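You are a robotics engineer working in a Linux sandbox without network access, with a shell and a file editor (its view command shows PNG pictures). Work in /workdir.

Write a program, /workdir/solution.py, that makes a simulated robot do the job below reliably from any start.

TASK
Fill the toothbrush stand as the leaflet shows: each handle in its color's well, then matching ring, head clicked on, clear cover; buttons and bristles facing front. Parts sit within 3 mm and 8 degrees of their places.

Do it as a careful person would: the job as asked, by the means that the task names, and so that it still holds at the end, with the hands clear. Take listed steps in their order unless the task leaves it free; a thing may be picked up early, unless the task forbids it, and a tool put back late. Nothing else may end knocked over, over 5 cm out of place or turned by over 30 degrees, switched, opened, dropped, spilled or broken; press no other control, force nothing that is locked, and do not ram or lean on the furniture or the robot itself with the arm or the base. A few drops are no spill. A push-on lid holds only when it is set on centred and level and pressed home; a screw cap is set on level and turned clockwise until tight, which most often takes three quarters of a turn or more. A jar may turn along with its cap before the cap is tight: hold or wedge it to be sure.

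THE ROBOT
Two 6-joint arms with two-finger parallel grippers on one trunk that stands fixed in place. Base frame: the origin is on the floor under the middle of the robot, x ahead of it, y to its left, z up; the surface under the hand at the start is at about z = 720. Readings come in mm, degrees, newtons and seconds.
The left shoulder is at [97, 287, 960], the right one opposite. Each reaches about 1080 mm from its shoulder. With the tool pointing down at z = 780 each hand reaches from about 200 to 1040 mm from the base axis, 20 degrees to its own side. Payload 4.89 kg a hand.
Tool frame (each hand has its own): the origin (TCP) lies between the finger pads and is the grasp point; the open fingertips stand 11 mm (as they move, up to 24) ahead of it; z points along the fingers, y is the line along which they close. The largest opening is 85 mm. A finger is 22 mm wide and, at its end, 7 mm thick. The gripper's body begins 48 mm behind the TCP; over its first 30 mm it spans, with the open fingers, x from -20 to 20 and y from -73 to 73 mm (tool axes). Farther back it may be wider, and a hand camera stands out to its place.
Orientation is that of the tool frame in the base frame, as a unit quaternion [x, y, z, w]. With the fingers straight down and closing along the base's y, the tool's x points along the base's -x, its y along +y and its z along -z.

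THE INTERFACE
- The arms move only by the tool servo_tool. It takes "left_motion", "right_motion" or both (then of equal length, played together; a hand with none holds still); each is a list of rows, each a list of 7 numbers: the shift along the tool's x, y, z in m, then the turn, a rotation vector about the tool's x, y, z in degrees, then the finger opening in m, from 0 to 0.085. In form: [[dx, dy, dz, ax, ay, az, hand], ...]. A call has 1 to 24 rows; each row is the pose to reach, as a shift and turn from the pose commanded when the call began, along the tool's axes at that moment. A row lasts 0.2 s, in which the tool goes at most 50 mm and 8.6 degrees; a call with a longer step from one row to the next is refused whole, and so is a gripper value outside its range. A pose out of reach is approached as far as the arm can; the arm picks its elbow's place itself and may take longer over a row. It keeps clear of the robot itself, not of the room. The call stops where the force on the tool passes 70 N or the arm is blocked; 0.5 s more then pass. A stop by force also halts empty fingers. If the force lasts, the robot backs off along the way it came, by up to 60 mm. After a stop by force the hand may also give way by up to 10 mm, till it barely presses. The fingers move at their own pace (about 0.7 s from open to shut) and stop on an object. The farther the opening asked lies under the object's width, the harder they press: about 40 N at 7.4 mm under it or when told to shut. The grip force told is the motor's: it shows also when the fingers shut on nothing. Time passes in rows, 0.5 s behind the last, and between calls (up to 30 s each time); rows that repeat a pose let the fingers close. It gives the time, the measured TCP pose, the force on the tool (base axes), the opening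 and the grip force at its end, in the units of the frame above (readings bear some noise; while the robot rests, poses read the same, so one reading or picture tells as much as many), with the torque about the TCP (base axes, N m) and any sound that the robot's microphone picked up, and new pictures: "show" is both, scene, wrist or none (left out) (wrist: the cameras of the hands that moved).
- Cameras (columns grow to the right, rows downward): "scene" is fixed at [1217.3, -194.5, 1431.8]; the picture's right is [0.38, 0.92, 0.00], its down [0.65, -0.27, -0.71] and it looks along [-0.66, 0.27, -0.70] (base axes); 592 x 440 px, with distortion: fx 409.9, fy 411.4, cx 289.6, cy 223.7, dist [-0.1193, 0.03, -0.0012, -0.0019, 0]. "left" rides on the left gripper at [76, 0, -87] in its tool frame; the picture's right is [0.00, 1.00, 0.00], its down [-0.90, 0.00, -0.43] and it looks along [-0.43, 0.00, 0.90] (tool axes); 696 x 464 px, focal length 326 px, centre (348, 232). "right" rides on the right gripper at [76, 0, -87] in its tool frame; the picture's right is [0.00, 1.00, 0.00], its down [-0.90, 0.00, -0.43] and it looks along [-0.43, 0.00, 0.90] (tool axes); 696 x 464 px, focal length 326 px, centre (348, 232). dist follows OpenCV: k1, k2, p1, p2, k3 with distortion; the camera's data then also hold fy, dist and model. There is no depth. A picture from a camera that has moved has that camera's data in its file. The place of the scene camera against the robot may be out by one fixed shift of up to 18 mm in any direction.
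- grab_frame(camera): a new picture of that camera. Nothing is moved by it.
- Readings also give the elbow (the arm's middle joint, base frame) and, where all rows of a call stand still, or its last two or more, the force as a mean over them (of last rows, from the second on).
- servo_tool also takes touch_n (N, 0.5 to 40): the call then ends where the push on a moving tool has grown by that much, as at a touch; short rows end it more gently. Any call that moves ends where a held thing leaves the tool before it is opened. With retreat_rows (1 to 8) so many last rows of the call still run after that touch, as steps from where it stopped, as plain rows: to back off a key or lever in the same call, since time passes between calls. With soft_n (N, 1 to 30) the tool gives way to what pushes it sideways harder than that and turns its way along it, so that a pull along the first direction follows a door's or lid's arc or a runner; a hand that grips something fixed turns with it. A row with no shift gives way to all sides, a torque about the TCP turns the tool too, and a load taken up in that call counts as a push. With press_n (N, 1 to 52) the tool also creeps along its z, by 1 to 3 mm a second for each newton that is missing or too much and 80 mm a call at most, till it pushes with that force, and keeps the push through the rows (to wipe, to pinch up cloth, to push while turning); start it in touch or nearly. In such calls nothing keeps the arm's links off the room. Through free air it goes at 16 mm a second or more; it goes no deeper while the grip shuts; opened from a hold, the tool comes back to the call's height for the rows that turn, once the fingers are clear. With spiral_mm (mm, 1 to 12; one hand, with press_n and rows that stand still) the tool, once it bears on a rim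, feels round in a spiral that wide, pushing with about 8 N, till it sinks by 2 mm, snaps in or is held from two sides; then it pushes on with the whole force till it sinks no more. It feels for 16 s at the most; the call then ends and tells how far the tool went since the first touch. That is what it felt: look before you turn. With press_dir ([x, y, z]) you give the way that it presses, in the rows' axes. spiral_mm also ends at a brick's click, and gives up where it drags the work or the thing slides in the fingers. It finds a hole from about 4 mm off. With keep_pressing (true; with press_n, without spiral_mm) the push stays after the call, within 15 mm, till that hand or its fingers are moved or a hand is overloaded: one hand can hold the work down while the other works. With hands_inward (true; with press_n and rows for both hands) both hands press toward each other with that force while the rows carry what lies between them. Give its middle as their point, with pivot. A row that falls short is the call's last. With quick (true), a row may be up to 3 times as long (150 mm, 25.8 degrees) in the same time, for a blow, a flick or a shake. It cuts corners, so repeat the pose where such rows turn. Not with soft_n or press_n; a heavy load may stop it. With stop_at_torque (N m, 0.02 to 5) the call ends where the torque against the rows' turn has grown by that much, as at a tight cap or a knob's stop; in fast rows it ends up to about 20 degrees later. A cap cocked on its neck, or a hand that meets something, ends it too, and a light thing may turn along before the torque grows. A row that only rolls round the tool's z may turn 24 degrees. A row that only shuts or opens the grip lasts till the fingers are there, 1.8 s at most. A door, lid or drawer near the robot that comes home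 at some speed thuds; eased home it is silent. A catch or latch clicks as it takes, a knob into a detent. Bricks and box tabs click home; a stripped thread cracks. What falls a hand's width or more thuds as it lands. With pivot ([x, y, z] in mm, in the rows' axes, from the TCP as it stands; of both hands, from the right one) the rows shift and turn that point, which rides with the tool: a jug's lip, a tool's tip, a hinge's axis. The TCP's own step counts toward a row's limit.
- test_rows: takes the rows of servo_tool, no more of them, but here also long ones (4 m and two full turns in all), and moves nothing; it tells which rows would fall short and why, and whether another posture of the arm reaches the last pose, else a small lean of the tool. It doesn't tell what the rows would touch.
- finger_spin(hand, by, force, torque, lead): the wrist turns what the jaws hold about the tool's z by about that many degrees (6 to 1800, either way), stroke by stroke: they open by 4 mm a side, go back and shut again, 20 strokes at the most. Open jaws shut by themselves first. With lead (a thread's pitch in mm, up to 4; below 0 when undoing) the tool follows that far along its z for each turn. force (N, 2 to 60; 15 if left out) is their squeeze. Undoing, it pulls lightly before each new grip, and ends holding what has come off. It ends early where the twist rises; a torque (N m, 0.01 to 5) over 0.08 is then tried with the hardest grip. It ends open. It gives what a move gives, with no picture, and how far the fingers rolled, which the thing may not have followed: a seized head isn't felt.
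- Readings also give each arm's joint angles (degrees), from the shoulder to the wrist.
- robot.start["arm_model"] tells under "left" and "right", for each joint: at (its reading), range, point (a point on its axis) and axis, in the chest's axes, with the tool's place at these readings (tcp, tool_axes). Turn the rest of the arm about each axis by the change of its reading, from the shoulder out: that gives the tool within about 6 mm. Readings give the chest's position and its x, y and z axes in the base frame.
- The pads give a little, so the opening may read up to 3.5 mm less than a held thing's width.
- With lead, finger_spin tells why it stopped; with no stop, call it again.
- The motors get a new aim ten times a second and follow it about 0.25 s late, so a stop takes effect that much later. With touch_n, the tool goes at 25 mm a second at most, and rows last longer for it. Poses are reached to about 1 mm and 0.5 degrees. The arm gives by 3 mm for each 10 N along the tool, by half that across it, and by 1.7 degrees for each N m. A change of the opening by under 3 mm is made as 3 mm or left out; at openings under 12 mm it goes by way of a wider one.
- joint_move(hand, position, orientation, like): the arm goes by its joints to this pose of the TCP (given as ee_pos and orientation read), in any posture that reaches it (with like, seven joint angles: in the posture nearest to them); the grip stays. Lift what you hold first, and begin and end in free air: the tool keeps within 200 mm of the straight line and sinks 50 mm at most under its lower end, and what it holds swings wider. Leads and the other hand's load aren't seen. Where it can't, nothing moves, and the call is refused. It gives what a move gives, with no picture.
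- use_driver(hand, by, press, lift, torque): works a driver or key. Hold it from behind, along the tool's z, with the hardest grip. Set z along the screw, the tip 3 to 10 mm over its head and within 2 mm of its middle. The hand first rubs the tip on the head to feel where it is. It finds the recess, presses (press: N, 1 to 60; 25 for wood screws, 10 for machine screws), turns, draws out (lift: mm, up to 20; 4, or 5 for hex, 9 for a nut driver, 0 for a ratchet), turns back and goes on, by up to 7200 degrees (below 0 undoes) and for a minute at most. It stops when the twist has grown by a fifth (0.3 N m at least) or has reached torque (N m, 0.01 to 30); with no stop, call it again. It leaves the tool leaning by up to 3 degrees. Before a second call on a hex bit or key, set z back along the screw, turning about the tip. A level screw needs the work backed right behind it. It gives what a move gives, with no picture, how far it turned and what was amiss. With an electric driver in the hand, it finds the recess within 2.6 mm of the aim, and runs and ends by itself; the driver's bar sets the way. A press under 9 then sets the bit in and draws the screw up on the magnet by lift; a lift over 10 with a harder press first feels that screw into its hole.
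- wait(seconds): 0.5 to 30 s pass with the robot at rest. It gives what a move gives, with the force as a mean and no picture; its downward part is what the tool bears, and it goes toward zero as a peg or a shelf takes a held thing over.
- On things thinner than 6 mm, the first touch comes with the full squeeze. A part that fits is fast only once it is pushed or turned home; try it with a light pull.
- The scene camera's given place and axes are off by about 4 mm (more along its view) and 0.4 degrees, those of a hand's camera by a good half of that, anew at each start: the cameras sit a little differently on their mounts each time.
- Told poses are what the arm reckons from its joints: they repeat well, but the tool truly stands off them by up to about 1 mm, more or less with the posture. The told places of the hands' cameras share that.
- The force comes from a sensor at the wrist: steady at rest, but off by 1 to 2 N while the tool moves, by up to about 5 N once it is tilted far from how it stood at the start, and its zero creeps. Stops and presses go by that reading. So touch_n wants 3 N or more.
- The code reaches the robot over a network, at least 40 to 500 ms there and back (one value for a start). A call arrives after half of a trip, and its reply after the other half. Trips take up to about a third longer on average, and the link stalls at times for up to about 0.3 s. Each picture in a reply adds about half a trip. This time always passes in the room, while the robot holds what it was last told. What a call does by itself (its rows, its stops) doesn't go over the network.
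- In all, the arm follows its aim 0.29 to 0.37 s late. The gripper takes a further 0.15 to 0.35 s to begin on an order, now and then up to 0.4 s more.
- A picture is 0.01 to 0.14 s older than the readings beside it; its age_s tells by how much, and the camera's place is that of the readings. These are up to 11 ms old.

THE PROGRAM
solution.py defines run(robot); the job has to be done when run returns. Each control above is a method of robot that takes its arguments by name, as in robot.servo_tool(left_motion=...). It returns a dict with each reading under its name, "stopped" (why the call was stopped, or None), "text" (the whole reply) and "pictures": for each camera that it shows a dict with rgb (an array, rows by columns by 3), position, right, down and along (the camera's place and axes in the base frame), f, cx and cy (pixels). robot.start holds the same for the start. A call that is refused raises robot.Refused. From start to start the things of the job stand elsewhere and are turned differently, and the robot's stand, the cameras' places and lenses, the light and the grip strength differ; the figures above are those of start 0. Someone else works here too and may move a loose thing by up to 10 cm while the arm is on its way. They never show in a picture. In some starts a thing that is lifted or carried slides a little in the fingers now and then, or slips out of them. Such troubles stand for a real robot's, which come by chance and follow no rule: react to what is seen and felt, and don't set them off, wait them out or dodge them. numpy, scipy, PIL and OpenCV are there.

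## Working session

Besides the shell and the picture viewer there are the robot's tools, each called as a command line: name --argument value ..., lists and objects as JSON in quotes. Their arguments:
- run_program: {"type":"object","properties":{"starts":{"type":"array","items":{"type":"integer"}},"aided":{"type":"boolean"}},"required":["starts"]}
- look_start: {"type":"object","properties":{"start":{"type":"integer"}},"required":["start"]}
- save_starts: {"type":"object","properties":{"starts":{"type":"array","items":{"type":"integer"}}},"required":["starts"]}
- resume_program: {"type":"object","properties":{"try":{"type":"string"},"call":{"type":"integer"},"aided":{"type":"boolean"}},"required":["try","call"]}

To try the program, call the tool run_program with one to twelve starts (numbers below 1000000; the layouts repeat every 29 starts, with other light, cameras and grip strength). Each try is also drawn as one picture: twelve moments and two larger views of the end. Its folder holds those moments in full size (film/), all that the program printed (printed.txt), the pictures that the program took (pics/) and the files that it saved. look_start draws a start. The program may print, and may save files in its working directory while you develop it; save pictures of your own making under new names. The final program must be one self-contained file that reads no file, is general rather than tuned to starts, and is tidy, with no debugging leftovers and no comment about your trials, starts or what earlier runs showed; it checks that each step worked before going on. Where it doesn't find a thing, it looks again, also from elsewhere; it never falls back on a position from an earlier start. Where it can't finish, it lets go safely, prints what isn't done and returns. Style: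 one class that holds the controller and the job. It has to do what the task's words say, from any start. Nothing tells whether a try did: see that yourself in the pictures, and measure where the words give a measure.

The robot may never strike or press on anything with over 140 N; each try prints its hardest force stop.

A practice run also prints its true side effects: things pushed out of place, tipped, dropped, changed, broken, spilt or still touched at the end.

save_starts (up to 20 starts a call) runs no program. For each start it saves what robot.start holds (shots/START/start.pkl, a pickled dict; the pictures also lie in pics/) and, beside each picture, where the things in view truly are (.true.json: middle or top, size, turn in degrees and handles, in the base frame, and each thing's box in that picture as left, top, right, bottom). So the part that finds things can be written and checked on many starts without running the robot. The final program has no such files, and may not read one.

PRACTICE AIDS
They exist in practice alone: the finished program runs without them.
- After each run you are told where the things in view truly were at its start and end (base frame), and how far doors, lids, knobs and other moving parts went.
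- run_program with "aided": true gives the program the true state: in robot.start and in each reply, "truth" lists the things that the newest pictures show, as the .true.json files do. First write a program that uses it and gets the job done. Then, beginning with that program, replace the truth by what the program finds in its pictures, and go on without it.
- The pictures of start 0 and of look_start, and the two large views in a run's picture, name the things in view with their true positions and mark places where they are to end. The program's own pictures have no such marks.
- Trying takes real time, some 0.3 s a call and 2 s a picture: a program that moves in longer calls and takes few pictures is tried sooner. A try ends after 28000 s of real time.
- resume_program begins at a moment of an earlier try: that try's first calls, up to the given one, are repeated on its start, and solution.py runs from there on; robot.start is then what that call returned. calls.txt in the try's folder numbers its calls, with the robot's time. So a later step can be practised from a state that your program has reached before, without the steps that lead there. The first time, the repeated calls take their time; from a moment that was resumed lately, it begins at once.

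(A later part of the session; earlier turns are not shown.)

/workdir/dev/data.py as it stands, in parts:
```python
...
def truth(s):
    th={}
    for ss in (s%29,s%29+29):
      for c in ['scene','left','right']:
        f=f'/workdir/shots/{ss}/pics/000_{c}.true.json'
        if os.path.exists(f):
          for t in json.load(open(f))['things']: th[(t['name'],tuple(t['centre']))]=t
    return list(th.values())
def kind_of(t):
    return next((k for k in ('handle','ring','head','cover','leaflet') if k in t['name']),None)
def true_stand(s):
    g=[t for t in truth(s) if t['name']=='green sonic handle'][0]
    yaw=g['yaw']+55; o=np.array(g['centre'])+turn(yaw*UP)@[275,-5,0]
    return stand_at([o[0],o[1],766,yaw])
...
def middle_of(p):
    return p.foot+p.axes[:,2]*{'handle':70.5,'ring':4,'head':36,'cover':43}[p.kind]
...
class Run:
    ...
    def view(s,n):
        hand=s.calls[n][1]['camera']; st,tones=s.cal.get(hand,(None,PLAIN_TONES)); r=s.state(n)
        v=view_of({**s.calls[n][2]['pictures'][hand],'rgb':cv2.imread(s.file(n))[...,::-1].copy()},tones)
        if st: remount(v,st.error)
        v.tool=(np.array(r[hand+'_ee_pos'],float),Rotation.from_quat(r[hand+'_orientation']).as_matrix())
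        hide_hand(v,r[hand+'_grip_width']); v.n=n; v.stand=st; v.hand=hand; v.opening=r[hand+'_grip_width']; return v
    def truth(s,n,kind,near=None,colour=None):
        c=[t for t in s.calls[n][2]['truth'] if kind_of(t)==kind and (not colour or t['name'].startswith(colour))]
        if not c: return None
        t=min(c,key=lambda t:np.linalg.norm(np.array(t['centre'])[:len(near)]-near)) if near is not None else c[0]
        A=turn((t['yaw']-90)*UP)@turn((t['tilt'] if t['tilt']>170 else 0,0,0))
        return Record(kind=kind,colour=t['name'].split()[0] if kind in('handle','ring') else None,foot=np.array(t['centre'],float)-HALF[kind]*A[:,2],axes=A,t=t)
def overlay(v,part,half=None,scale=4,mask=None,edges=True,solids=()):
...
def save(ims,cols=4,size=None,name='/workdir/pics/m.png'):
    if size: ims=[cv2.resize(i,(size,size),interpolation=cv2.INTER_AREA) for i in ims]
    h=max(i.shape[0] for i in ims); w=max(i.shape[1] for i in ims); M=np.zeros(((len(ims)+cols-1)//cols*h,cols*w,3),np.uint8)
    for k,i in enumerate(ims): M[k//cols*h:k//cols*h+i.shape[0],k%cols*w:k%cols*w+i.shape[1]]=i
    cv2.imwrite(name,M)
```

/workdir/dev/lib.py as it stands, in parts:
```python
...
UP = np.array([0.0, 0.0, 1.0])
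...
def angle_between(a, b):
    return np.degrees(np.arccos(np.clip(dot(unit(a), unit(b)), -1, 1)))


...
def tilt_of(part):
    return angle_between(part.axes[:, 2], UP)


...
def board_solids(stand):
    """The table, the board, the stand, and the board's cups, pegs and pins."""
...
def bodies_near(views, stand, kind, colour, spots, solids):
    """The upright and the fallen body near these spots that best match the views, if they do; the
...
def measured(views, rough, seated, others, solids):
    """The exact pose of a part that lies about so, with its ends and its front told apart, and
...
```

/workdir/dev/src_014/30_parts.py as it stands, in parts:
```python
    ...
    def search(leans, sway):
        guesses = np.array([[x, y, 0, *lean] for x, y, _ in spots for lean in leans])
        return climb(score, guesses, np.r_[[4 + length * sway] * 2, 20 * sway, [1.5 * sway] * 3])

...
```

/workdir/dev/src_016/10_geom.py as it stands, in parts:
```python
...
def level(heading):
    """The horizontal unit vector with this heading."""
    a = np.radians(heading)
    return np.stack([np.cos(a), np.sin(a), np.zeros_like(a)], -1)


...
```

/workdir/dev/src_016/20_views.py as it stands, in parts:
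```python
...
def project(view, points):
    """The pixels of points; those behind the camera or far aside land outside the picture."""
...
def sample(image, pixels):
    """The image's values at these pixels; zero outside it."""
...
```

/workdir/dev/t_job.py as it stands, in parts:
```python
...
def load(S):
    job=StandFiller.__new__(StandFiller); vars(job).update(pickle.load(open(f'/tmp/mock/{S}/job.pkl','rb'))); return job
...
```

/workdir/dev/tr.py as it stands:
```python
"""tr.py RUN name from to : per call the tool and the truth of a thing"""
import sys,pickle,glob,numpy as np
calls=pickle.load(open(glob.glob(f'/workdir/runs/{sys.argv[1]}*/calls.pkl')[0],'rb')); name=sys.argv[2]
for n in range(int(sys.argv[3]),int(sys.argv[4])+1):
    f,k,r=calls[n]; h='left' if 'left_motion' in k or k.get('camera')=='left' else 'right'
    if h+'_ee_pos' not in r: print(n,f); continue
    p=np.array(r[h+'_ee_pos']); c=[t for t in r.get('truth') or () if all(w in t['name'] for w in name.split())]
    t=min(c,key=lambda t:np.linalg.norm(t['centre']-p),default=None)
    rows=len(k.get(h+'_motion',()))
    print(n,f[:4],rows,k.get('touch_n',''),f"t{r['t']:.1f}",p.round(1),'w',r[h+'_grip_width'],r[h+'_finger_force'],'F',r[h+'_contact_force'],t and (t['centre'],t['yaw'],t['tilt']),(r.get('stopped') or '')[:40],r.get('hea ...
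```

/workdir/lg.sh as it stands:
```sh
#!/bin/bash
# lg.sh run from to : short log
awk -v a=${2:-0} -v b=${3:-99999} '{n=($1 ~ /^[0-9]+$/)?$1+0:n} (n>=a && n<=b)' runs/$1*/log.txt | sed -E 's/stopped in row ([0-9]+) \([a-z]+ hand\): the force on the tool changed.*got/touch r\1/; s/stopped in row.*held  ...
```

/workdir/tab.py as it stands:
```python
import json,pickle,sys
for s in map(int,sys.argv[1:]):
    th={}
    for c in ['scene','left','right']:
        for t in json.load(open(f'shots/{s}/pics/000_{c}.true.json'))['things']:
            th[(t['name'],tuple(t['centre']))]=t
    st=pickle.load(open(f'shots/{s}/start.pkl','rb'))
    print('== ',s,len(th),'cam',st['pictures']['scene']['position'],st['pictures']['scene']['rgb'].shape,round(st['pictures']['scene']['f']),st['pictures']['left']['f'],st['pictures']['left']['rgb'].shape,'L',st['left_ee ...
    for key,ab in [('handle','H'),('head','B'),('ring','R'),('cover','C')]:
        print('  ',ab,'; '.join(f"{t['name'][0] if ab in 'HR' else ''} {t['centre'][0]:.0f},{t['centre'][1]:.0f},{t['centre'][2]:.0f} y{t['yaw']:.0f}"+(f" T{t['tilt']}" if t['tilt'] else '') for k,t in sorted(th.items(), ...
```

```bash
cd /workdir && W=140 ./lg.sh 016_start10 340 820 | grep -v -E "^ < (cover|head)|fit_part" | grep -v -E "snap|click" | cut -c1-135 | tail -n 68
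```

```text
 439 aim  y-9 T15 d[ 0.6 0.6 -0.4]
 445 lower  h=2.9 F[-0.1 -0.3 0.8] grip 20.5 26.7
 451 best_fit (<yellow ring 712.1,13.2,856.1 y14.6 T0.0@0> 1.00) y-10 T0 d[ 0.1 1.2 -0.9] 
 451 > fill (head pink) t=1037
 455 best_fit (< head 590,-86,767.5 y26.6 T0.0@99> 0.87) y25 T0 d[ 0. 1. -0.5] 
 455 plan_for <plan right c9 pos[-2.49 0. 30.9 ] tilt8 cam-0 to pink>
 470 aim  y2 T1 d[ 0.7 0.1 -0.9]
 476 lower  h=11.7 F[ 0.1 -0.2 -1.5] grip 13.6 41.0
 491 best_fit (< head 587.9,13.5,897.0 y1.7 T0.4@77> 0.90) y2 T0 d[0.9 0.5 0. ] 
 491 > fill (head blue) t=1103
 495 best_fit (< head 650.7,-87.2,767.8 y-40.6 T0.0@53> 0.84) y-40 T0 d[ 0.7 -0.2 -0.2] 
 495 plan_for <plan right c16 pos[-2.16 1.24 30.9 ] tilt8 cam-30 to blue>
 505 aim  y-2 T0 d[ 0.2 0.8 -0.5]
 511 lower  h=12.4 F[-0.3 0.5 -0.8] grip 13.1 40.7
 528 best_fit (< head 649.3,14.1,897.3 y-7.9 T0.4@48> 0.85) y-7 T0 d[0.3 1.1 0.3] 
 528 > fill (head yellow) t=1167
 532 best_fit (< head 710.6,-86.9,767.7 y11 T0.0@61> 0.87) y10 T0 d[ 0.6 1.1 -0.3] 
 532 plan_for <plan right c21 pos[ 0. 0. 31.07] tilt0 cam30 to yellow>
 546 aim  y3 T1 d[ 0.6 -0.5 -0.1]
 552 lower  h=11.9 F[ 0.1 -0.5 -1.5] grip 12.9 40.4
 568 best_fit (< head 711.9,12.8,897.8 y6 T0.8@-132> 0.86) y6 T1 d[0.9 0.8 0.8] 
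 568 > fill (head green) t=1233
 572 best_fit (< head 770.8,-86.9,767.6 y54.4 T0.0@82> 0.87) y55 T0 d[ 0.8 0.1 -0.4] 
 572 plan_for <plan right c18 pos[ 0. 0. 31.07] tilt0 cam-30 to green>
 586 aim  y-5 T0 d[-0.2 -0. -0.7]
 592 lower  h=11.3 F[-0.2 0.3 -1.3] grip 12.9 40.8
 607 best_fit (< head 773.8,13.8,896.4 y-7.3 T0.2@93> 0.95) y-6 T0 d[ 0.8 0.8 -0.6] 
 607 > fill (cover pink) t=1299
 611 best_fit (< cover 594.5,-129.8,774.3 y90 T0.0@-81> 0.83) y40 T0 d[ 0.5 0.2 -0.7] [-5, 65, -5, 66, -1, 31]
 611 plan_for <plan right c0 pos[ 0. 0. 75.49] tilt0 cam-165 trueFalse to pink>
 625 aim  y55 T0 d[-0.1 0.2 -1.2]
 631 lower  h=-0.1 F[-0.5 0.1 0.9] grip 26.5 19.0
 637 best_fit (< cover 587.2,13,895.9 y104.6 T0.1@-12> 0.92) y55 T0 d[ 0.2 -0. -0.1] 
 637 > fill (cover blue) t=1360
 641 best_fit (< cover 776,133.9,733.0 y-177.4 T90.2@91> 0.83) y2 T90 d[ 1. -0.1 0. ] [-1, 11, -1, 11, 6, 4]
 641 plan_for <plan right c38 pos[17.49 0. 50. ] tilt90 cam-180 to < cover 739.6,-137.3,744.4 y-43.6 T90.0@136>>
 656 aim  y46 T90 d[ 0.2 -0.5 -1.1]
 662 lower  h=-1.2 F[-0.5 -0.2 0.4] grip 26.9 18.5
 668 best_fit (< cover 740.1,-136.6,746.0 y42.6 T89.9@136> 0.84) y47 T90 d[1.1 0.4 1. ] [-1, 43, -0, 43, 3, 2]
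 668 plan_for <plan right c84 pos[17.97 -4.81 76.74] tilt60 cam165 trueFalse to blue>
 683 aim  y33 T0 d[ 0.2 -0.7 0.3]
 691 lower  h=2.7 F[ 0.3 -0.9 3. ] grip 25.5 19.3
 693 aim  y34 T1 d[0.7 0.8 1.5]
 700 ! stopped in row 2 (right hand): it sank and bears again, or is held from two sides; the commanded pose is now the measured one F[
 700 lower  h=1.9 F[-1.3 0.4 0.6] grip 25.5 19.2
 706 best_fit (< cover 649.8,12.6,896.3 y29.6 T0.5@-2> 0.83) y34 T0 d[0.8 1.6 0.3] 
 706 > fill (cover yellow) t=1520
 712 best_fit (< cover 831.4,141.6,732.4 y-177.3 T90.1@89> 0.84) y-1 T90 d[ 0.4 0.6 -0.6] [2, 16, 2, 16, 4, 4]
 712 plan_for <plan left c84 pos[17.34 0. 17.72] tilt98 cam0 to < cover 814.7,-127.9,744.4 y88.9 T90.0@-91>>
 720 best_fit (< cover 831.3,140.1,731.6 y-178.9 T90.2@89> 0.89) y-1 T90 d[ 0.3 -0.9 -1.4] [3, 25, 3, 25, 2, -1]
 720 plan_for <plan left c55 pos[17.34 0. 17.72] tilt98 cam0 to < cover 815.5,-128.1,744.3 y89.1 T90.0@-91>>
 736 aim  y180 T90 d[ 0.1 1.1 -1.6]
 742 lower  h=-0.1 F[-0.9 -0.5 0.2] grip 26.9 18.7
 748 best_fit (< cover 814.9,-128.9,743.5 y177.2 T89.8@-91> 0.83) y179 T90 d[ 0.9 -0.9 -1.5] [1, 40, 1, 40, 1, 2]
 748 plan_for <plan right c98 pos[13.87 0. 76.64] tilt52 cam0 to yellow>
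 756 best_fit (< cover 814.7,-127,744.7 y-174.9 T89.9@-91> 0.86) y179 T90 d[ 0.7 1. -0.3] [8, 44, 8, 44, -1, 1]
 756 plan_for <plan right c68 pos[12.36 -0. 78.36] tilt45 cam-0 to yellow>
 772 aim  y-1 T0 d[ 0.3 0.3 -1.4]
 778 lower  h=0.5 F[-0.7 0.2 1. ] grip 26.9 18.7
 784 best_fit (< cover 713.2,12.8,896.3 y-0.4 T0.1@145> 0.86) y-1 T0 d[ 0.2 -0.2 0.3] 
 784 > fill (cover green) t=1731
 788 best_fit (< cover 375.7,128.1,733.8 y179.1 T90.3@90> 0.77) y0 T90 d[ 0.7 -0.9 0.8] [-2, 15, -2, 15, 4, 5]
 788 plan_for <plan right c66 pos[12.36 -0. 78.36] tilt45 cam-0 to green>
 803 aim  y-36 T0 d[ 0.3 -1.3 -1. ]
 807 lower  h=-0.4 F[-1.1 0.2 0.4] grip 26.9 18.5
 813 best_fit (< cover 773.8,14.2,895.9 y-0.4 T0.2@-69> 0.88) y-37 T0 d[ 0.8 0.2 -0.1] 
 815 real 2602
 815 end t=1802.6
```

```bash
cd /workdir && python - <<'EOF'
import pickle,glob
for run in ('016_start3','016_start10','016_start25'):
    calls=pickle.load(open(f'runs/{run}/calls.pkl','rb')); last={}
    for n,(f,k,r) in enumerate(calls):
        for t in r.get('truth') or ():
            if 'handle' in t['name'] and t['centre'][2]==809:
                if t['name'] in last and abs(t['yaw']-last[t['name']])>=2 and n>(400 if run!='016_start10' else 220): print(run,n,t['name'][:6],last[t['name']],'->',t['yaw'],end='; ')
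                last[t['name']]=t['yaw']
print()
EOF
python dev/tr.py 016_start3 "pink handle" 424 433 | cut -c1-170; cat dev/data.py
```

```text
016_start3 430 pink s 0.0 -> 8.0; 016_start25 752 green  44.0 -> 48.0; 
424 serv 2 7 t739.6 [575.9 -42.9 910.4] w 21.1 20.4 F [-0.3, -0.4, 0.5] ([583.0, -42.0, 809.0], 0.0, 0)  
425 serv 2  t740.7 [575.9 -42.9 910.5] w 21.1 20.2 F [-0.2, -0.6, 0.8] ([583.0, -42.0, 809.0], 0.0, 0)  
426 serv 2  t741.8 [575.9 -42.9 910.4] w 21.1 20.3 F [-0.3, -0.6, 0.9] ([583.0, -42.0, 809.0], 0.0, 0)  
427 serv 2  t742.9 [575.  -42.9 911.2] w 21.1 20.2 F [-0.2, -0.2, 0.2] ([583.0, -42.0, 809.0], 0.0, 0)  
428 serv 2  t744.0 [575.  -42.9 911.2] w 21.1 20.2 F [-0.2, 0.2, 0.6] ([583.0, -42.0, 809.0], 0.0, 0)  
429 serv 9 5 t746.0 [575.4 -42.4 889.2] w 21.1 20.3 F [-0.7, -0.3, 1.8] ([583.0, -42.0, 809.0], 0.0, 0) stopped in row 7 (right hand): the force 
430 serv 2  t763.9 [578.4 -48.1 878.3] w 19.9 17.5 F [0.0, 1.6, 9.1] ([584.0, -44.0, 809.0], 8.0, 3)  
431 serv 2  t765.0 [577.7 -49.  878.8] w 19.9 17.5 F [-0.1, 0.2, 3.0] ([584.0, -44.0, 809.0], 7.0, 3)  
432 serv 2  t766.5 [577.4 -50.1 877.4] w 27.6 0.1 F [0.1, 0.1, 0.4] ([583.0, -43.0, 809.0], 7.0, 1)  
433 serv 4  t768.0 [577.7 -49.6 932.7] w 27.6 0.0 F [-0.4, -0.2, -0.2] ([582.0, -41.0, 809.0], 7.0, 0)  
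import sys,pickle,json,time,glob,os,re; sys.path.insert(0,'/workdir/dev')
from lib import *
np.set_printoptions(precision=2,suppress=True,linewidth=220)
CAMAX=np.array([[0,1,0],[-0.903,0,-0.4297],[-0.4297,0,0.903]]).T
def pic(f):
    c=json.load(open(f.replace('.png','.json'))); c['rgb']=cv2.imread(f)[...,::-1].copy(); return c
def truth(s):
    th={}
    for ss in (s%29,s%29+29):
      for c in ['scene','left','right']:
        f=f'/workdir/shots/{ss}/pics/000_{c}.true.json'
        if os.path.exists(f):
          for t in json.load(open(f))['things']: th[(t['name'],tuple(t['centre']))]=t
    return list(th.values())
def kind_of(t):
    return next((k for k in ('handle','ring','head','cover','leaflet') if k in t['name']),None)
def true_stand(s):
    g=[t for t in truth(s) if t['name']=='green sonic handle'][0]
    yaw=g['yaw']+55; o=np.array(g['centre'])+turn(yaw*UP)@[275,-5,0]
    return stand_at([o[0],o[1],766,yaw])
def wrist(f,white=PLAIN_TONES,error=None,opening=85):
    v=view_of(pic(f),white)
    A=Rotation.from_matrix(v.told_axes@CAMAX.T).as_matrix(); v.tool=(v.told_position-A@CAMERA_PLACE,A)
    if error is not None: remount(v,error)
    hide_hand(v,opening); return v
def survey_files(d):
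    return [f for f in sorted(glob.glob(d+'/pics/*t.png')) if '/000_' not in f]
def start_of(d): return int(re.search(r'start(\d+)',d).group(1))
SURVEYS=sorted(glob.glob('/workdir/runs/01[12]_start*'),key=start_of)
def load_survey(d,files=None):
    s=start_of(d); views=[wrist(f) for f in files or survey_files(d)]
    tones=tones_of(views,true_stand(s))
    for v in views: balance(v,tones)
    return s,views,fit_stand(views,true_stand(s),(20,20,0,5),MOUNTING_SLACK)
def middle_of(p):
    return p.foot+p.axes[:,2]*{'handle':70.5,'ring':4,'head':36,'cover':43}[p.kind]
def match(p,th):
    c=[t for t in th if kind_of(t)==p.kind and (not p.colour or t['name'].startswith(p.colour))]
    return min(c,key=lambda t:np.linalg.norm(t['centre']-middle_of(p))) if c else None
WANTED=[('handle',c) for c in COLOURS]+[('cover',None)]*4+[('head',None)]*4+[('ring',c) for c in COLOURS]
HALF={'handle':71.0,'ring':4,'head':36,'cover':43}
class Run:
    def __init__(s,name):
        s.d=glob.glob(f'/workdir/runs/{name}*')[0]; s.calls=pickle.load(open(s.d+'/calls.pkl','rb')); s.cal={}
        s.shots=[n for n,c in enumerate(s.calls) if c[0]=='grab_frame']
        if os.path.exists(s.d+'/hands.pkl'):
            s.cal={n:(st,t) for n,st,t in pickle.load(open(s.d+'/hands.pkl','rb')) if st}; return
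        for hand in ('left','right'):
            ns=[n for n in s.shots if s.calls[n][1]['camera']==hand][:5]
            vs=[s.view(n) for n in ns]; st=spot_stand(vs,0.06) if len(vs)>2 else None
            if st:
                tones=tones_of(vs,st)
                for v in vs: balance(v,tones)
                st=fit_stand(vs,st,(20,20,20,10),(6,6,6,1.5,1.5,1.5))
                if st: s.cal[hand]=(st,tones)
    def state(s,n):
        return next(c[2] for c in s.calls[n::-1] if 'left_ee_pos' in c[2] and c[0]!='grab_frame')
    def file(s,n):
        fs=sorted((f for f in glob.glob(s.d+'/pics/*t.png') if '/000_' not in f),key=lambda f:int(os.path.basename(f).split('_')[0]))
        return fs[len(fs)-len(s.shots)+s.shots.index(n)]
    def view(s,n):
        hand=s.calls[n][1]['camera']; st,tones=s.cal.get(hand,(None,PLAIN_TONES)); r=s.state(n)
        v=view_of({**s.calls[n][2]['pictures'][hand],'rgb':cv2.imread(s.file(n))[...,::-1].copy()},tones)
        if st: remount(v,st.error)
        v.tool=(np.array(r[hand+'_ee_pos'],float),Rotation.from_quat(r[hand+'_orientation']).as_matrix())
        hide_hand(v,r[hand+'_grip_width']); v.n=n; v.stand=st; v.hand=hand; v.opening=r[hand+'_grip_width']; return v
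    def truth(s,n,kind,near=None,colour=None):
        c=[t for t in s.calls[n][2]['truth'] if kind_of(t)==kind and (not colour or t['name'].startswith(colour))]
        if not c: return None
        t=min(c,key=lambda t:np.linalg.norm(np.array(t['centre'])[:len(near)]-near)) if near is not None else c[0]
        A=turn((t['yaw']-90)*UP)@turn((t['tilt'] if t['tilt']>170 else 0,0,0))
        return Record(kind=kind,colour=t['name'].split()[0] if kind in('handle','ring') else None,foot=np.array(t['centre'],float)-HALF[kind]*A[:,2],axes=A,t=t)
def overlay(v,part,half=None,scale=4,mask=None,edges=True,solids=()):
    img=np.zeros_like(v.free); rims=shade(v,part,img); allp=np.vstack([p for _,p in rims])
    c=(allp.min(0)+allp.max(0))/2; half=half or int((allp.max(0)-allp.min(0)).max()/2+12)
    x0,y0=(c-half).astype(int)
    src=v.rgb if mask is None else np.repeat(mask_of(v,mask)[...,None]*255,3,-1)
    M=np.float32([[scale,0,-x0*scale+(scale-1)/2],[0,scale,-y0*scale+(scale-1)/2]])
    im=cv2.warpAffine(np.uint8(src[...,::-1]),M,(int(2*half*scale),)*2,flags=cv2.INTER_CUBIC)
    T=lambda p:(p@M[:,:2].T+M[:,2])
    if edges is not None:
      for _,p in rims: cv2.polylines(im,[np.int32(T(p)*8)],False,(0,0,255),1,cv2.LINE_AA,3)
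    if edges:
        e=outline_edges(v,part,np.zeros_like(v.free),list(solids),3)
        for p in T(e.pixels): cv2.circle(im,(int(p[0]),int(p[1])),1,(0,255,0),-1)
    cv2.putText(im,str(getattr(v,'n','')),(3,12),0,0.45,(0,255,255),1)
    return im
def save(ims,cols=4,size=None,name='/workdir/pics/m.png'):
    if size: ims=[cv2.resize(i,(size,size),interpolation=cv2.INTER_AREA) for i in ims]
    h=max(i.shape[0] for i in ims); w=max(i.shape[1] for i in ims); M=np.zeros(((len(ims)+cols-1)//cols*h,cols*w,3),np.uint8)
    for k,i in enumerate(ims): M[k//cols*h:k//cols*h+i.shape[0],k%cols*w:k%cols*w+i.shape[1]]=i
    cv2.imwrite(name,M)
```

```bash
cd /workdir && python dev/tr.py 016_start25 "cover" 749 754 | cut -c1-170; python dev/tr.py 016_start10 "cover" 688 692 | cut -c1-170;  python dev/tr.py 016_start10 "cover" 699 702 | cut -c1-170; cd dev; python - <<'EOF'
from data import *
ims=[]
for run,ns,col in (('016_start10',(318,320),'yellow'),('016_start3',(407,409),'pink'),('016_start10',(423,425),'yellow'),('016_start3',(469,471),'yellow')):
    R=Run(run); ns=[n for n in R.shots if ns[0]-2<=n<=ns[1]+1][:2]
    for n in ns:
        v=R.view(n); t=R.truth(n,'ring',colour=col); ims.append(overlay(v,t,half=38,edges=None))
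save(ims)
EOF
```

```text
749 serv 2  t1454.6 [ 636.1  573.9 1014.1] w 26.4 18.1 F [-1.6, -1.1, 0.9] ([640.0, 585.0, 982.0], -58.0, 1)  
750 serv 2  t1455.7 [ 636.1  572.4 1014. ] w 26.4 18.4 F [-1.6, -1.2, 1.1] ([639.0, 584.0, 981.0], -58.0, 1)  
751 serv 19 5 t1459.8 [636.5 573.5 936.5] w 26.4 18.0 F [-1.8, -1.3, 2.3] ([640.0, 585.0, 904.0], -58.0, 1) stopped in row 18 (left hand): the force 
752 serv 2  t1471.2 [640.6 576.1 928.6] w 26.4 18.0 F [-2.0, -1.7, 0.4] ([643.0, 587.0, 896.0], -58.0, 1) stopped in row 2 (left hand): it sank an 
753 serv 2  t1472.7 [640.5 576.2 928.6] w 33.6 0.1 F [-2.4, -1.6, 0.6] ([642.0, 588.0, 896.0], -58.0, 0)  
754 serv 6  t1474.6 [ 640.   576.2 1034.1] w 33.6 0.0 F [-1.8, -1.6, 0.4] ([642.0, 588.0, 896.0], -58.0, 0)  
688 serv 2  t1461.9 [ 652.4   -5.6 1012.9] w 25.5 19.6 F [-1.4, 0.1, 0.2] ([647.0, 13.0, 979.0], 33.0, 0)  
689 serv 20 5 t1466.7 [653.5  -4.9 929.8] w 25.5 19.5 F [-0.9, 0.3, 2.0] ([648.0, 14.0, 896.0], 33.0, 0) stopped in row 20 (right hand): the forc 
690 serv 2  t1484.2 [647.5  -6.7 929.2] w 25.5 19.3 F [1.5, -1.6, 7.4] ([643.0, 12.0, 897.0], 34.0, 1)  
691 serv 2  t1485.6 [648.   -6.1 929.5] w 25.5 19.3 F [0.3, -0.9, 3.0] ([643.0, 13.0, 897.0], 34.0, 1)  
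692 serv 6  t1487.7 [ 647.    -5.7 1030.2] w 25.5 18.6 F [-1.1, 0.4, -0.2] ([642.0, 13.0, 998.0], 34.0, 1)  
699 serv 20 5 t1499.9 [653.8  -6.4 936.7] w 25.5 19.4 F [-1.2, 0.4, 2.5] ([649.0, 12.0, 904.0], 34.0, 1) stopped in row 18 (right hand): the forc 
700 serv 2  t1506.9 [656.3  -8.8 928.7] w 25.5 19.2 F [-1.3, 0.4, 0.6] ([651.0, 10.0, 896.0], 34.0, 1) stopped in row 2 (right hand): it sank a 
701 serv 2  t1508.7 [656.3  -8.8 928.7] w 34.0 0.2 F [-1.4, 0.4, 0.4] ([649.0, 11.0, 896.0], 34.0, 0)  
702 serv 6  t1510.8 [ 656.1   -9.  1033.8] w 34.0 0.0 F [-1.0, 1.0, 0.1] ([649.0, 11.0, 896.0], 34.0, 0)  
```

View /workdir/pics/m.png

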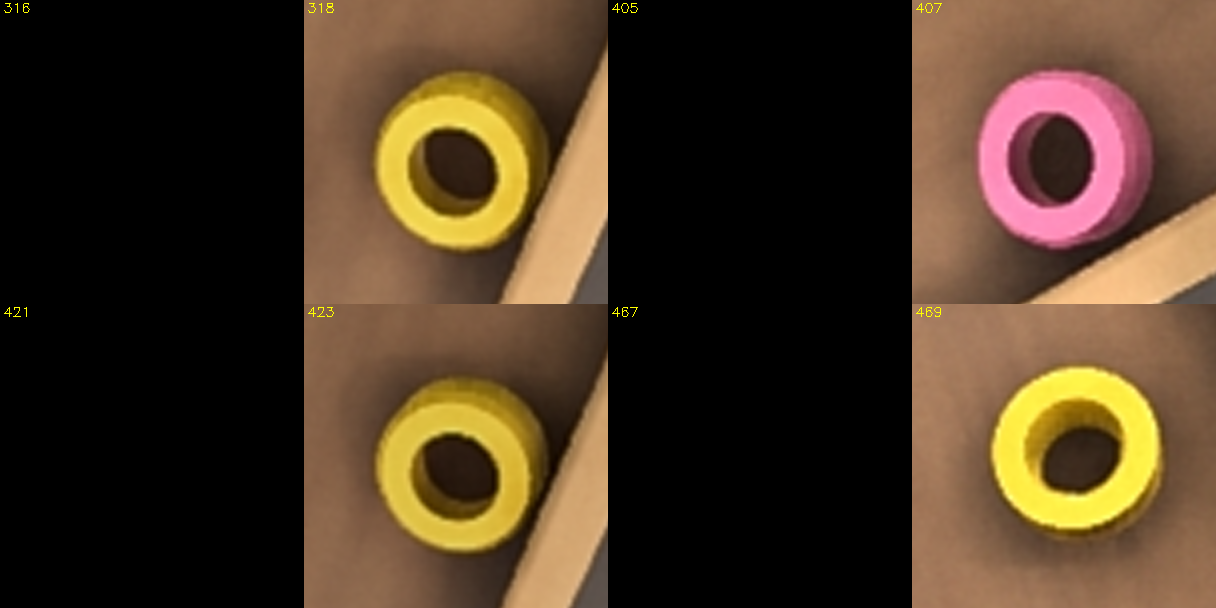

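```bash
cd /workdir/dev; cat > t_ring.py <<'EOF'
from data import *
import lib
def cases():
    for run in ('014','016_start3','016_start10','016_start25','016_start11'):
        R=Run(run)
        for l in open(R.d+'/log.txt'):
            m=re.search(r'(best_fit|measured) \(\(v(\d+) v(\d+)\)\) -> \(?<(\w+) ring',l)
            if m:
                n=int(m.group(3)); t=R.truth(n,'ring',colour=m.group(4))
                if t and t.t['centre'][2]<800: yield R,[R.view(int(m.group(k))) for k in (2,3)],t,run
if __name__=='__main__':
    ims=[]
    for R,vs,t,run in cases():
        st=vs[0].stand; mid=np.array(t.t['centre'],float)
        spots=mid+[(x,y,0) for x,y in product(range(-21,22,7),repeat=2)]
        if run=='016_start11': continue
        bs=bodies_near(vs,st,'ring',t.colour,spots,board_solids(st)); out=[]
        for b in bs:
            p,s=measured(vs,b,False,[],board_solids(st)); out.append(f'T{tilt_of(b):.0f}->T{tilt_of(p):.0f} {s:.2f} d{np.round(middle_of(p)-mid,1)}')
        print(run[4:],vs[1].n,t.colour,t.t['tilt'],[round(angle_between(v.position-mid,UP)) for v in vs],*out)
        if vs[1].n in (320,409,425,471): ims+=[overlay(vs[1],p,half=38,edges=True,solids=board_solids(st)),overlay(vs[1],measured(vs,t,False,[],board_solids(st))[0],half=38,solids=board_solids(st))]
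    save(ims)
EOF
python t_ring.py
```

```text
 211 pink 0 [23, 53] T0->T0 0.91 d[-0.6 -0.1 -0.9] T55->T138 0.65 d[-0.7  1.4  2.8]
 242 blue 0 [22, 53] T0->T0 0.69 d[ 1.1 -0.4 -0.9]
 272 yellow 0 [23, 53] T0->T0 0.86 d[ 0.9  0.9 -0.7] T24->T6 0.86 d[ 0.8  0.9 -0.4]
 302 green 0 [22, 53] T0->T0 0.86 d[ 1.   0.  -0.7] T26->T5 0.94 d[ 0.9  0.1 -0.2]
start3 409 pink 0 [22, 51] T0->T0 0.85 d[0.1 0.4 0.4] T57->T135 0.65 d[-1.5  0.6  3.9]
start3 441 blue 0 [22, 51] T0->T0 0.74 d[0.2 0.1 0.1] T52->T130 0.65 d[-1.3  0.5  3.3]
start3 471 yellow 180 [22, 52] T0->T180 0.87 d[0.  1.2 0.6] T55->T45 0.62 d[0.7 1.1 4.9]
start3 510 yellow 180 [22, 50] T0->T180 0.96 d[0.3 0.7 0.7] T53->T47 0.63 d[0.1 1.6 4.3]
start3 534 yellow 90 [22, 52] T90->T90 0.99 d[0.6 0.6 0.5] T0->T0 0.24 d[ 0.2 -5.3 -6.5]
start3 561 green 0 [22, 51] T0->T0 0.87 d[0.2 0.2 0.3] T26->T5 0.98 d[-0.3  0.1  1.2]
start10 222 pink 53 [22, 35] T59->T54 0.96 d[ 0.6 -0.7 -0.7] T0->T0 0.30 d[ 0.7  2.3 -7.8]
start10 254 blue 0 [22, 53] T0->T0 0.99 d[ 0.7 -0.5 -0.8] T23->T2 0.99 d[ 0.7 -0.5 -0.8]
start10 261 blue 0 [44, 63] T0->T0 0.97 d[ 1.4  2.2 -0.8] T63->T120 0.48 d[-2.1 -1.   0.2]
start10 268 blue 0 [44, 63] T0->T0 0.78 d[ 0.5  0.6 -0.6] T49->T18 0.77 d[-1.1 -0.2  1. ]
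start10 290 blue 0 [22, 52] T0->T0 0.74 d[ 1.1  1.2 -0.3] T52->T138 0.67 d[-0.6  1.5  4.2]
start10 320 yellow 0 [23, 52] T0->T0 0.57 d[ 0.3  1.2 -0.4] T26->T16 0.77 d[-0.2  0.9  0.4]
start10 397 green 0 [22, 52] T0->T0 0.87 d[ 0.6  0.9 -0.3] T28->T4 0.95 d[0.2 0.8 0.4]
start10 425 yellow 0 [23, 51] T0->T0 0.54 d[ 0.4  0.7 -0.6] T58->T121 0.67 d[-1.2  1.   3.1]
start25 448 pink 0 [15, 52] T0->T0 0.94 d[-0.9  0.6 -1. ] T88->T103 0.69 d[-3.9 -0.9  0.2]
start25 475 blue 0 [22, 53] T0->T0 0.98 d[-0.9 -0.3 -1.1] T51->T48 0.74 d[-1.3  0.7  1. ]
start25 503 green 0 [22, 52] T0->T0 0.97 d[-1.  -0.  -1.1] T54->T136 0.63 d[-2.5  0.6  2.1]
```

View /workdir/pics/m.png

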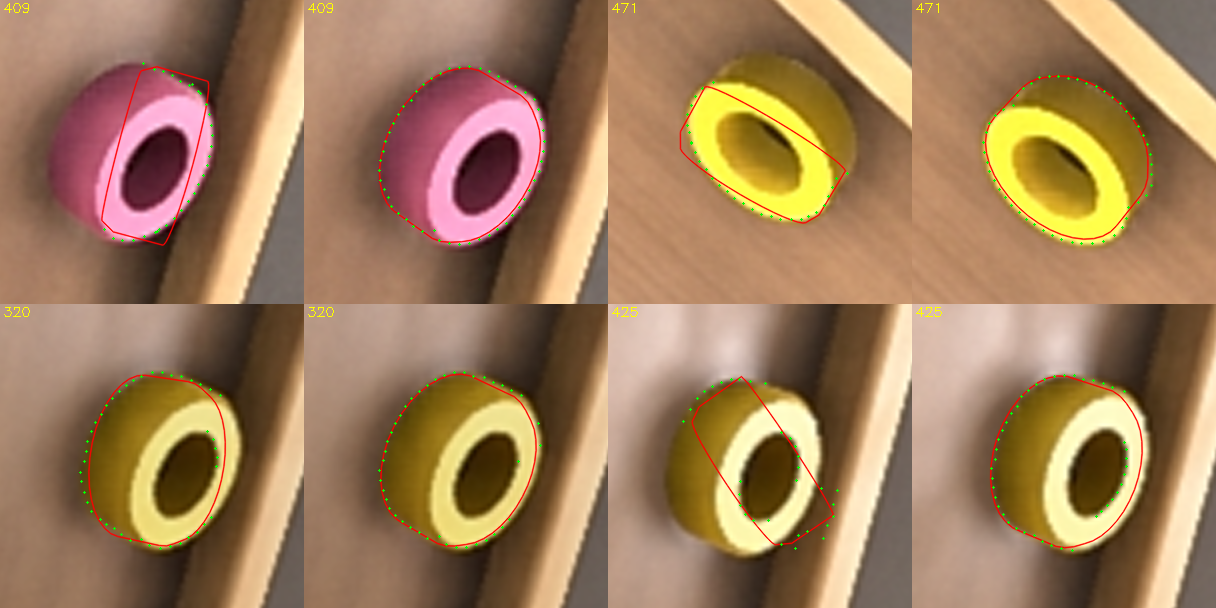

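```bash
cd /workdir/dev; python ../tab.py $(seq 0 28) | grep "^   R" | grep -o "[pbyg] [0-9,-]* y[0-9-]* T[0-9]*" | tr '\n' ';'; echo; python - <<'EOF'
from data import *
R=Run('016_start10')
for n in (320,425):
    v=R.view(n); t=R.truth(n,'ring',colour='yellow')
    px=project(v,t.foot+8*UP+7.7*level(np.arange(0,360,60.)))
    print(sample(v.rgb,px).round().tolist(), sample(v.tint,px).round(2).tolist(), sample(v.light,px))
    px=project(v,np.array([[517+d,-183,732.] for d in (-20,0,20)]))
    print('rim',sample(v.rgb,px).round().tolist(), sample(v.tint,px).round(2).tolist(), sample(v.light,px))
print(R.cal['right'][1])
EOF
```

```text
[[238.0, 222.0, 123.0], [197.0, 176.0, 100.0], [234.0, 216.0, 142.0], [240.0, 226.0, 146.0], [215.0, 190.0, 97.0], [216.0, 192.0, 101.0]] [[-0.009999999776482582, 0.46000000834465027], [0.029999999329447746, 0.5299999713897705], [0.009999999776482582, 0.36000001430511475], [-0.0, 0.30000001192092896], [0.029999999329447746, 0.6100000143051147], [0.029999999329447746, 0.6100000143051147]] [2.16 1.64 1.96 2.26 1.8  1.79]
rim [[242.0, 214.0, 177.0], [237.0, 200.0, 156.0], [231.0, 187.0, 139.0]] [[0.019999999552965164, 0.11999999731779099], [0.05999999865889549, 0.20000000298023224], [0.10000000149011612, 0.25999999046325684]] [2.35 2.21 2.08]
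[[252.0, 246.0, 173.0], [225.0, 210.0, 148.0], [225.0, 213.0, 164.0], [254.0, 251.0, 199.0], [226.0, 206.0, 132.0], [250.0, 234.0, 157.0]] [[0.0, 0.12999999523162842], [0.009999999776482582, 0.25], [0.009999999776482582, 0.11999999731779099], [0.0, 0.0], [0.019999999552965164, 0.3499999940395355], [0.009999999776482582, 0.28999999165534973]] [2.38 1.91 2.02 2.48 1.96 2.09]
rim [[255.0, 234.0, 199.0], [255.0, 231.0, 195.0], [251.0, 215.0, 171.0]] [[0.0, 0.029999999329447746], [0.0, 0.03999999910593033], [0.009999999776482582, 0.15000000596046448]] [2.45 2.45 2.35]
[[ 96.68  86.9   80.03]
 [240.12 237.64 237.81]]Traceback (most recent call last):
  File "/workdir/dev/../tab.py", line 5, in <module>
    for t in json.load(open(f'shots/{s}/pics/000_{c}.true.json'))['things']:
                       ~~~~^^^^^^^^^^^^^^^^^^^^^^^^^^^^^^^^^^^^^
FileNotFoundError: [Errno 2] No such file or directory: 'shots/0/pics/000_scene.true.json'
```

```bash
cd /workdir/dev; python - <<'EOF'
from data import *
for s in range(29):
    seen=set(); out=[]
    for t in truth(s):
        k=kind_of(t); key=(k,tuple(np.round(np.array(t['centre'])/8)))
        if k in('ring','cover') and 1<t['tilt'] and key not in seen and (k=='ring' or t['tilt']!=90):
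            seen.add(key); st=true_stand(s); l=((t['centre']-st.origin)@st.axes).round()
            out.append(f"{k[0]}{l.astype(int).tolist()}T{t['tilt']}")
    if out: print(s,*out,end=' | ')
EOF
```

```text
2 c[168, 112, -27]T83 | 3 r[-197, -226, -42]T180 | 4 c[-168, 112, -23]T77 | 5 r[-127, -223, -42]T180 r[-289, -206, -36]T53 c[84, 113, -21]T74 | 6 r[194, -207, -35]T55 | 10 r[-113, -206, -35]T54 | 11 r[-277, -206, -35]T52 | 12 r[178, -209, -36]T42 c[-249, 111, -19]T70 | 14 c[-141, 109, -17]T68 c[186, 108, -15]T64 | 18 r[-276, -228, -42]T180 c[-96, 114, -29]T86 c[175, 110, -20]T71 | 19 r[-247, -206, -35]T53 r[168, -207, -36]T47 c[135, 112, -26]T81 | 20 c[112, 106, -12]T57 | 21 r[-1, 76, -35]T53 | 24 c[56, 111, -17]T67 | 26 r[-60, -207, -36]T49 | 
```

```bash
cd /workdir && python dev/tr.py 016_start3 "head" 610 623 | cut -c1-125; python dev/tr.py 016_start10 "head" 511 522 | cut -c1-125
```

```text
610 serv 7 5 t1094.1 [582.8 -37.7 904.3] w 13.7 37.7 F [0.4, 0.0, -0.1] ([582.0, -41.0, 909.0], 0.0, 0) stopped in row 5 (rig
611 serv 2  t1095.2 [582.4 -37.7 903.6] w 13.7 37.8 F [0.6, -0.5, 4.7] ([582.0, -41.0, 909.0], 0.0, 0)  
612 serv 2  t1096.3 [582.6 -37.2 903.5] w 13.7 38.2 F [0.5, -1.0, 10.5] ([582.0, -41.0, 909.0], 0.0, 0)  
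613 serv 2  t1097.4 [582.3 -37.6 898.6] w 13.7 37.9 F [0.5, -0.1, 6.7] ([582.0, -41.0, 904.0], 0.0, 0)  
614 serv 2  t1098.5 [582.6 -37.3 897.9] w 13.7 37.9 F [0.0, -0.7, 11.2] ([582.0, -41.0, 903.0], 0.0, 0)  
615 serv 2  t1099.6 [582.6 -37.5 897.4] w 13.7 37.6 F [0.2, -0.7, 15.5] ([582.0, -41.0, 903.0], 0.0, 0)  
616 serv 2  t1100.7 [582.9 -36.9 896.8] w 13.7 38.2 F [0.1, -1.5, 20.7] ([583.0, -40.0, 902.0], 0.0, 1)  
617 serv 2  t1101.8 [583.9 -36.7 895.9] w 13.7 38.1 F [-0.3, -1.7, 25.2] ([583.0, -40.0, 901.0], 0.0, 1)  
618 serv 2  t1103.0 [583.7 -36.5 895.4] w 13.7 37.9 F [-0.4, -1.8, 29.7] ([583.0, -40.0, 901.0], 0.0, 1)  
619 serv 2  t1104.1 [583.8 -36.9 891.7] w 13.7 38.0 F [0.0, -2.2, 30.0] ([583.0, -40.0, 901.0], 0.0, 1)  
620 serv 2  t1105.2 [583.6 -36.6 889.1] w 13.7 38.0 F [-0.1, -1.7, 30.0] ([583.0, -40.0, 901.0], 0.0, 1)  
621 serv 2  t1106.3 [583.7 -36.7 885.7] w 13.7 37.5 F [-0.6, -1.6, 29.4] ([583.0, -40.0, 898.0], 0.0, 1)  snap
622 serv 2  t1107.4 [582.7 -37.6 885.5] w 13.7 37.4 F [0.3, -0.1, 7.7] ([582.0, -41.0, 898.0], 0.0, 0)  
623 serv 2  t1108.5 [582.7 -37.4 885.5] w 13.7 37.7 F [0.5, -0.2, 4.0] ([582.0, -41.0, 898.0], 0.0, 0)  
511 serv 7 5 t1142.9 [650.2  16.  903.3] w 13.1 40.7 F [-0.3, 0.5, -0.8] ([649.0, 14.0, 909.0], -4.0, 0) stopped in row 5 (ri
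512 serv 2  t1144.3 [650.5  16.1 903.1] w 13.1 40.1 F [0.0, 0.4, 2.5] ([649.0, 14.0, 908.0], -4.0, 0)  
513 serv 2  t1145.6 [650.9  16.3 903. ] w 13.1 40.9 F [-0.4, 0.0, 8.1] ([650.0, 14.0, 908.0], -4.0, 0)  
514 serv 2  t1146.9 [651.2  16.1 899.2] w 12.9 40.6 F [0.1, -0.8, 7.2] ([650.0, 14.0, 904.0], -5.0, 0)  
515 serv 2  t1148.2 [651.2  16.  897.8] w 12.9 40.2 F [-0.2, -0.7, 11.0] ([650.0, 14.0, 903.0], -5.0, 0)  
516 serv 2  t1149.6 [651.9  16.3 897.2] w 12.9 40.5 F [-1.2, -1.6, 15.0] ([651.0, 14.0, 903.0], -5.0, 0)  
517 serv 2  t1150.9 [652.1  16.2 896.9] w 12.9 40.6 F [-1.5, -1.7, 20.4] ([651.0, 14.0, 902.0], -5.0, 0)  
518 serv 2  t1152.2 [652.2  16.5 895.8] w 12.9 40.2 F [-1.3, -2.0, 24.7] ([651.0, 14.0, 901.0], -6.0, 0)  
519 serv 2  t1153.6 [651.8  16.3 893.7] w 12.9 40.8 F [-1.1, -1.5, 25.3] ([651.0, 14.0, 899.0], -6.0, 0)  
520 serv 2  t1154.9 [652.4  16.6 891.5] w 12.9 41.1 F [-2.2, -1.6, 26.9] ([651.0, 14.0, 897.0], -6.0, 0)  snap
521 serv 2  t1156.3 [651.8  16.3 891.8] w 12.9 40.6 F [-0.9, -0.4, 11.6] ([651.0, 14.0, 897.0], -6.0, 0)  
522 serv 2  t1157.6 [651.4  16.  891.8] w 12.9 40.5 F [-0.6, 0.3, 3.4] ([650.0, 14.0, 897.0], -7.0, 0)  
```

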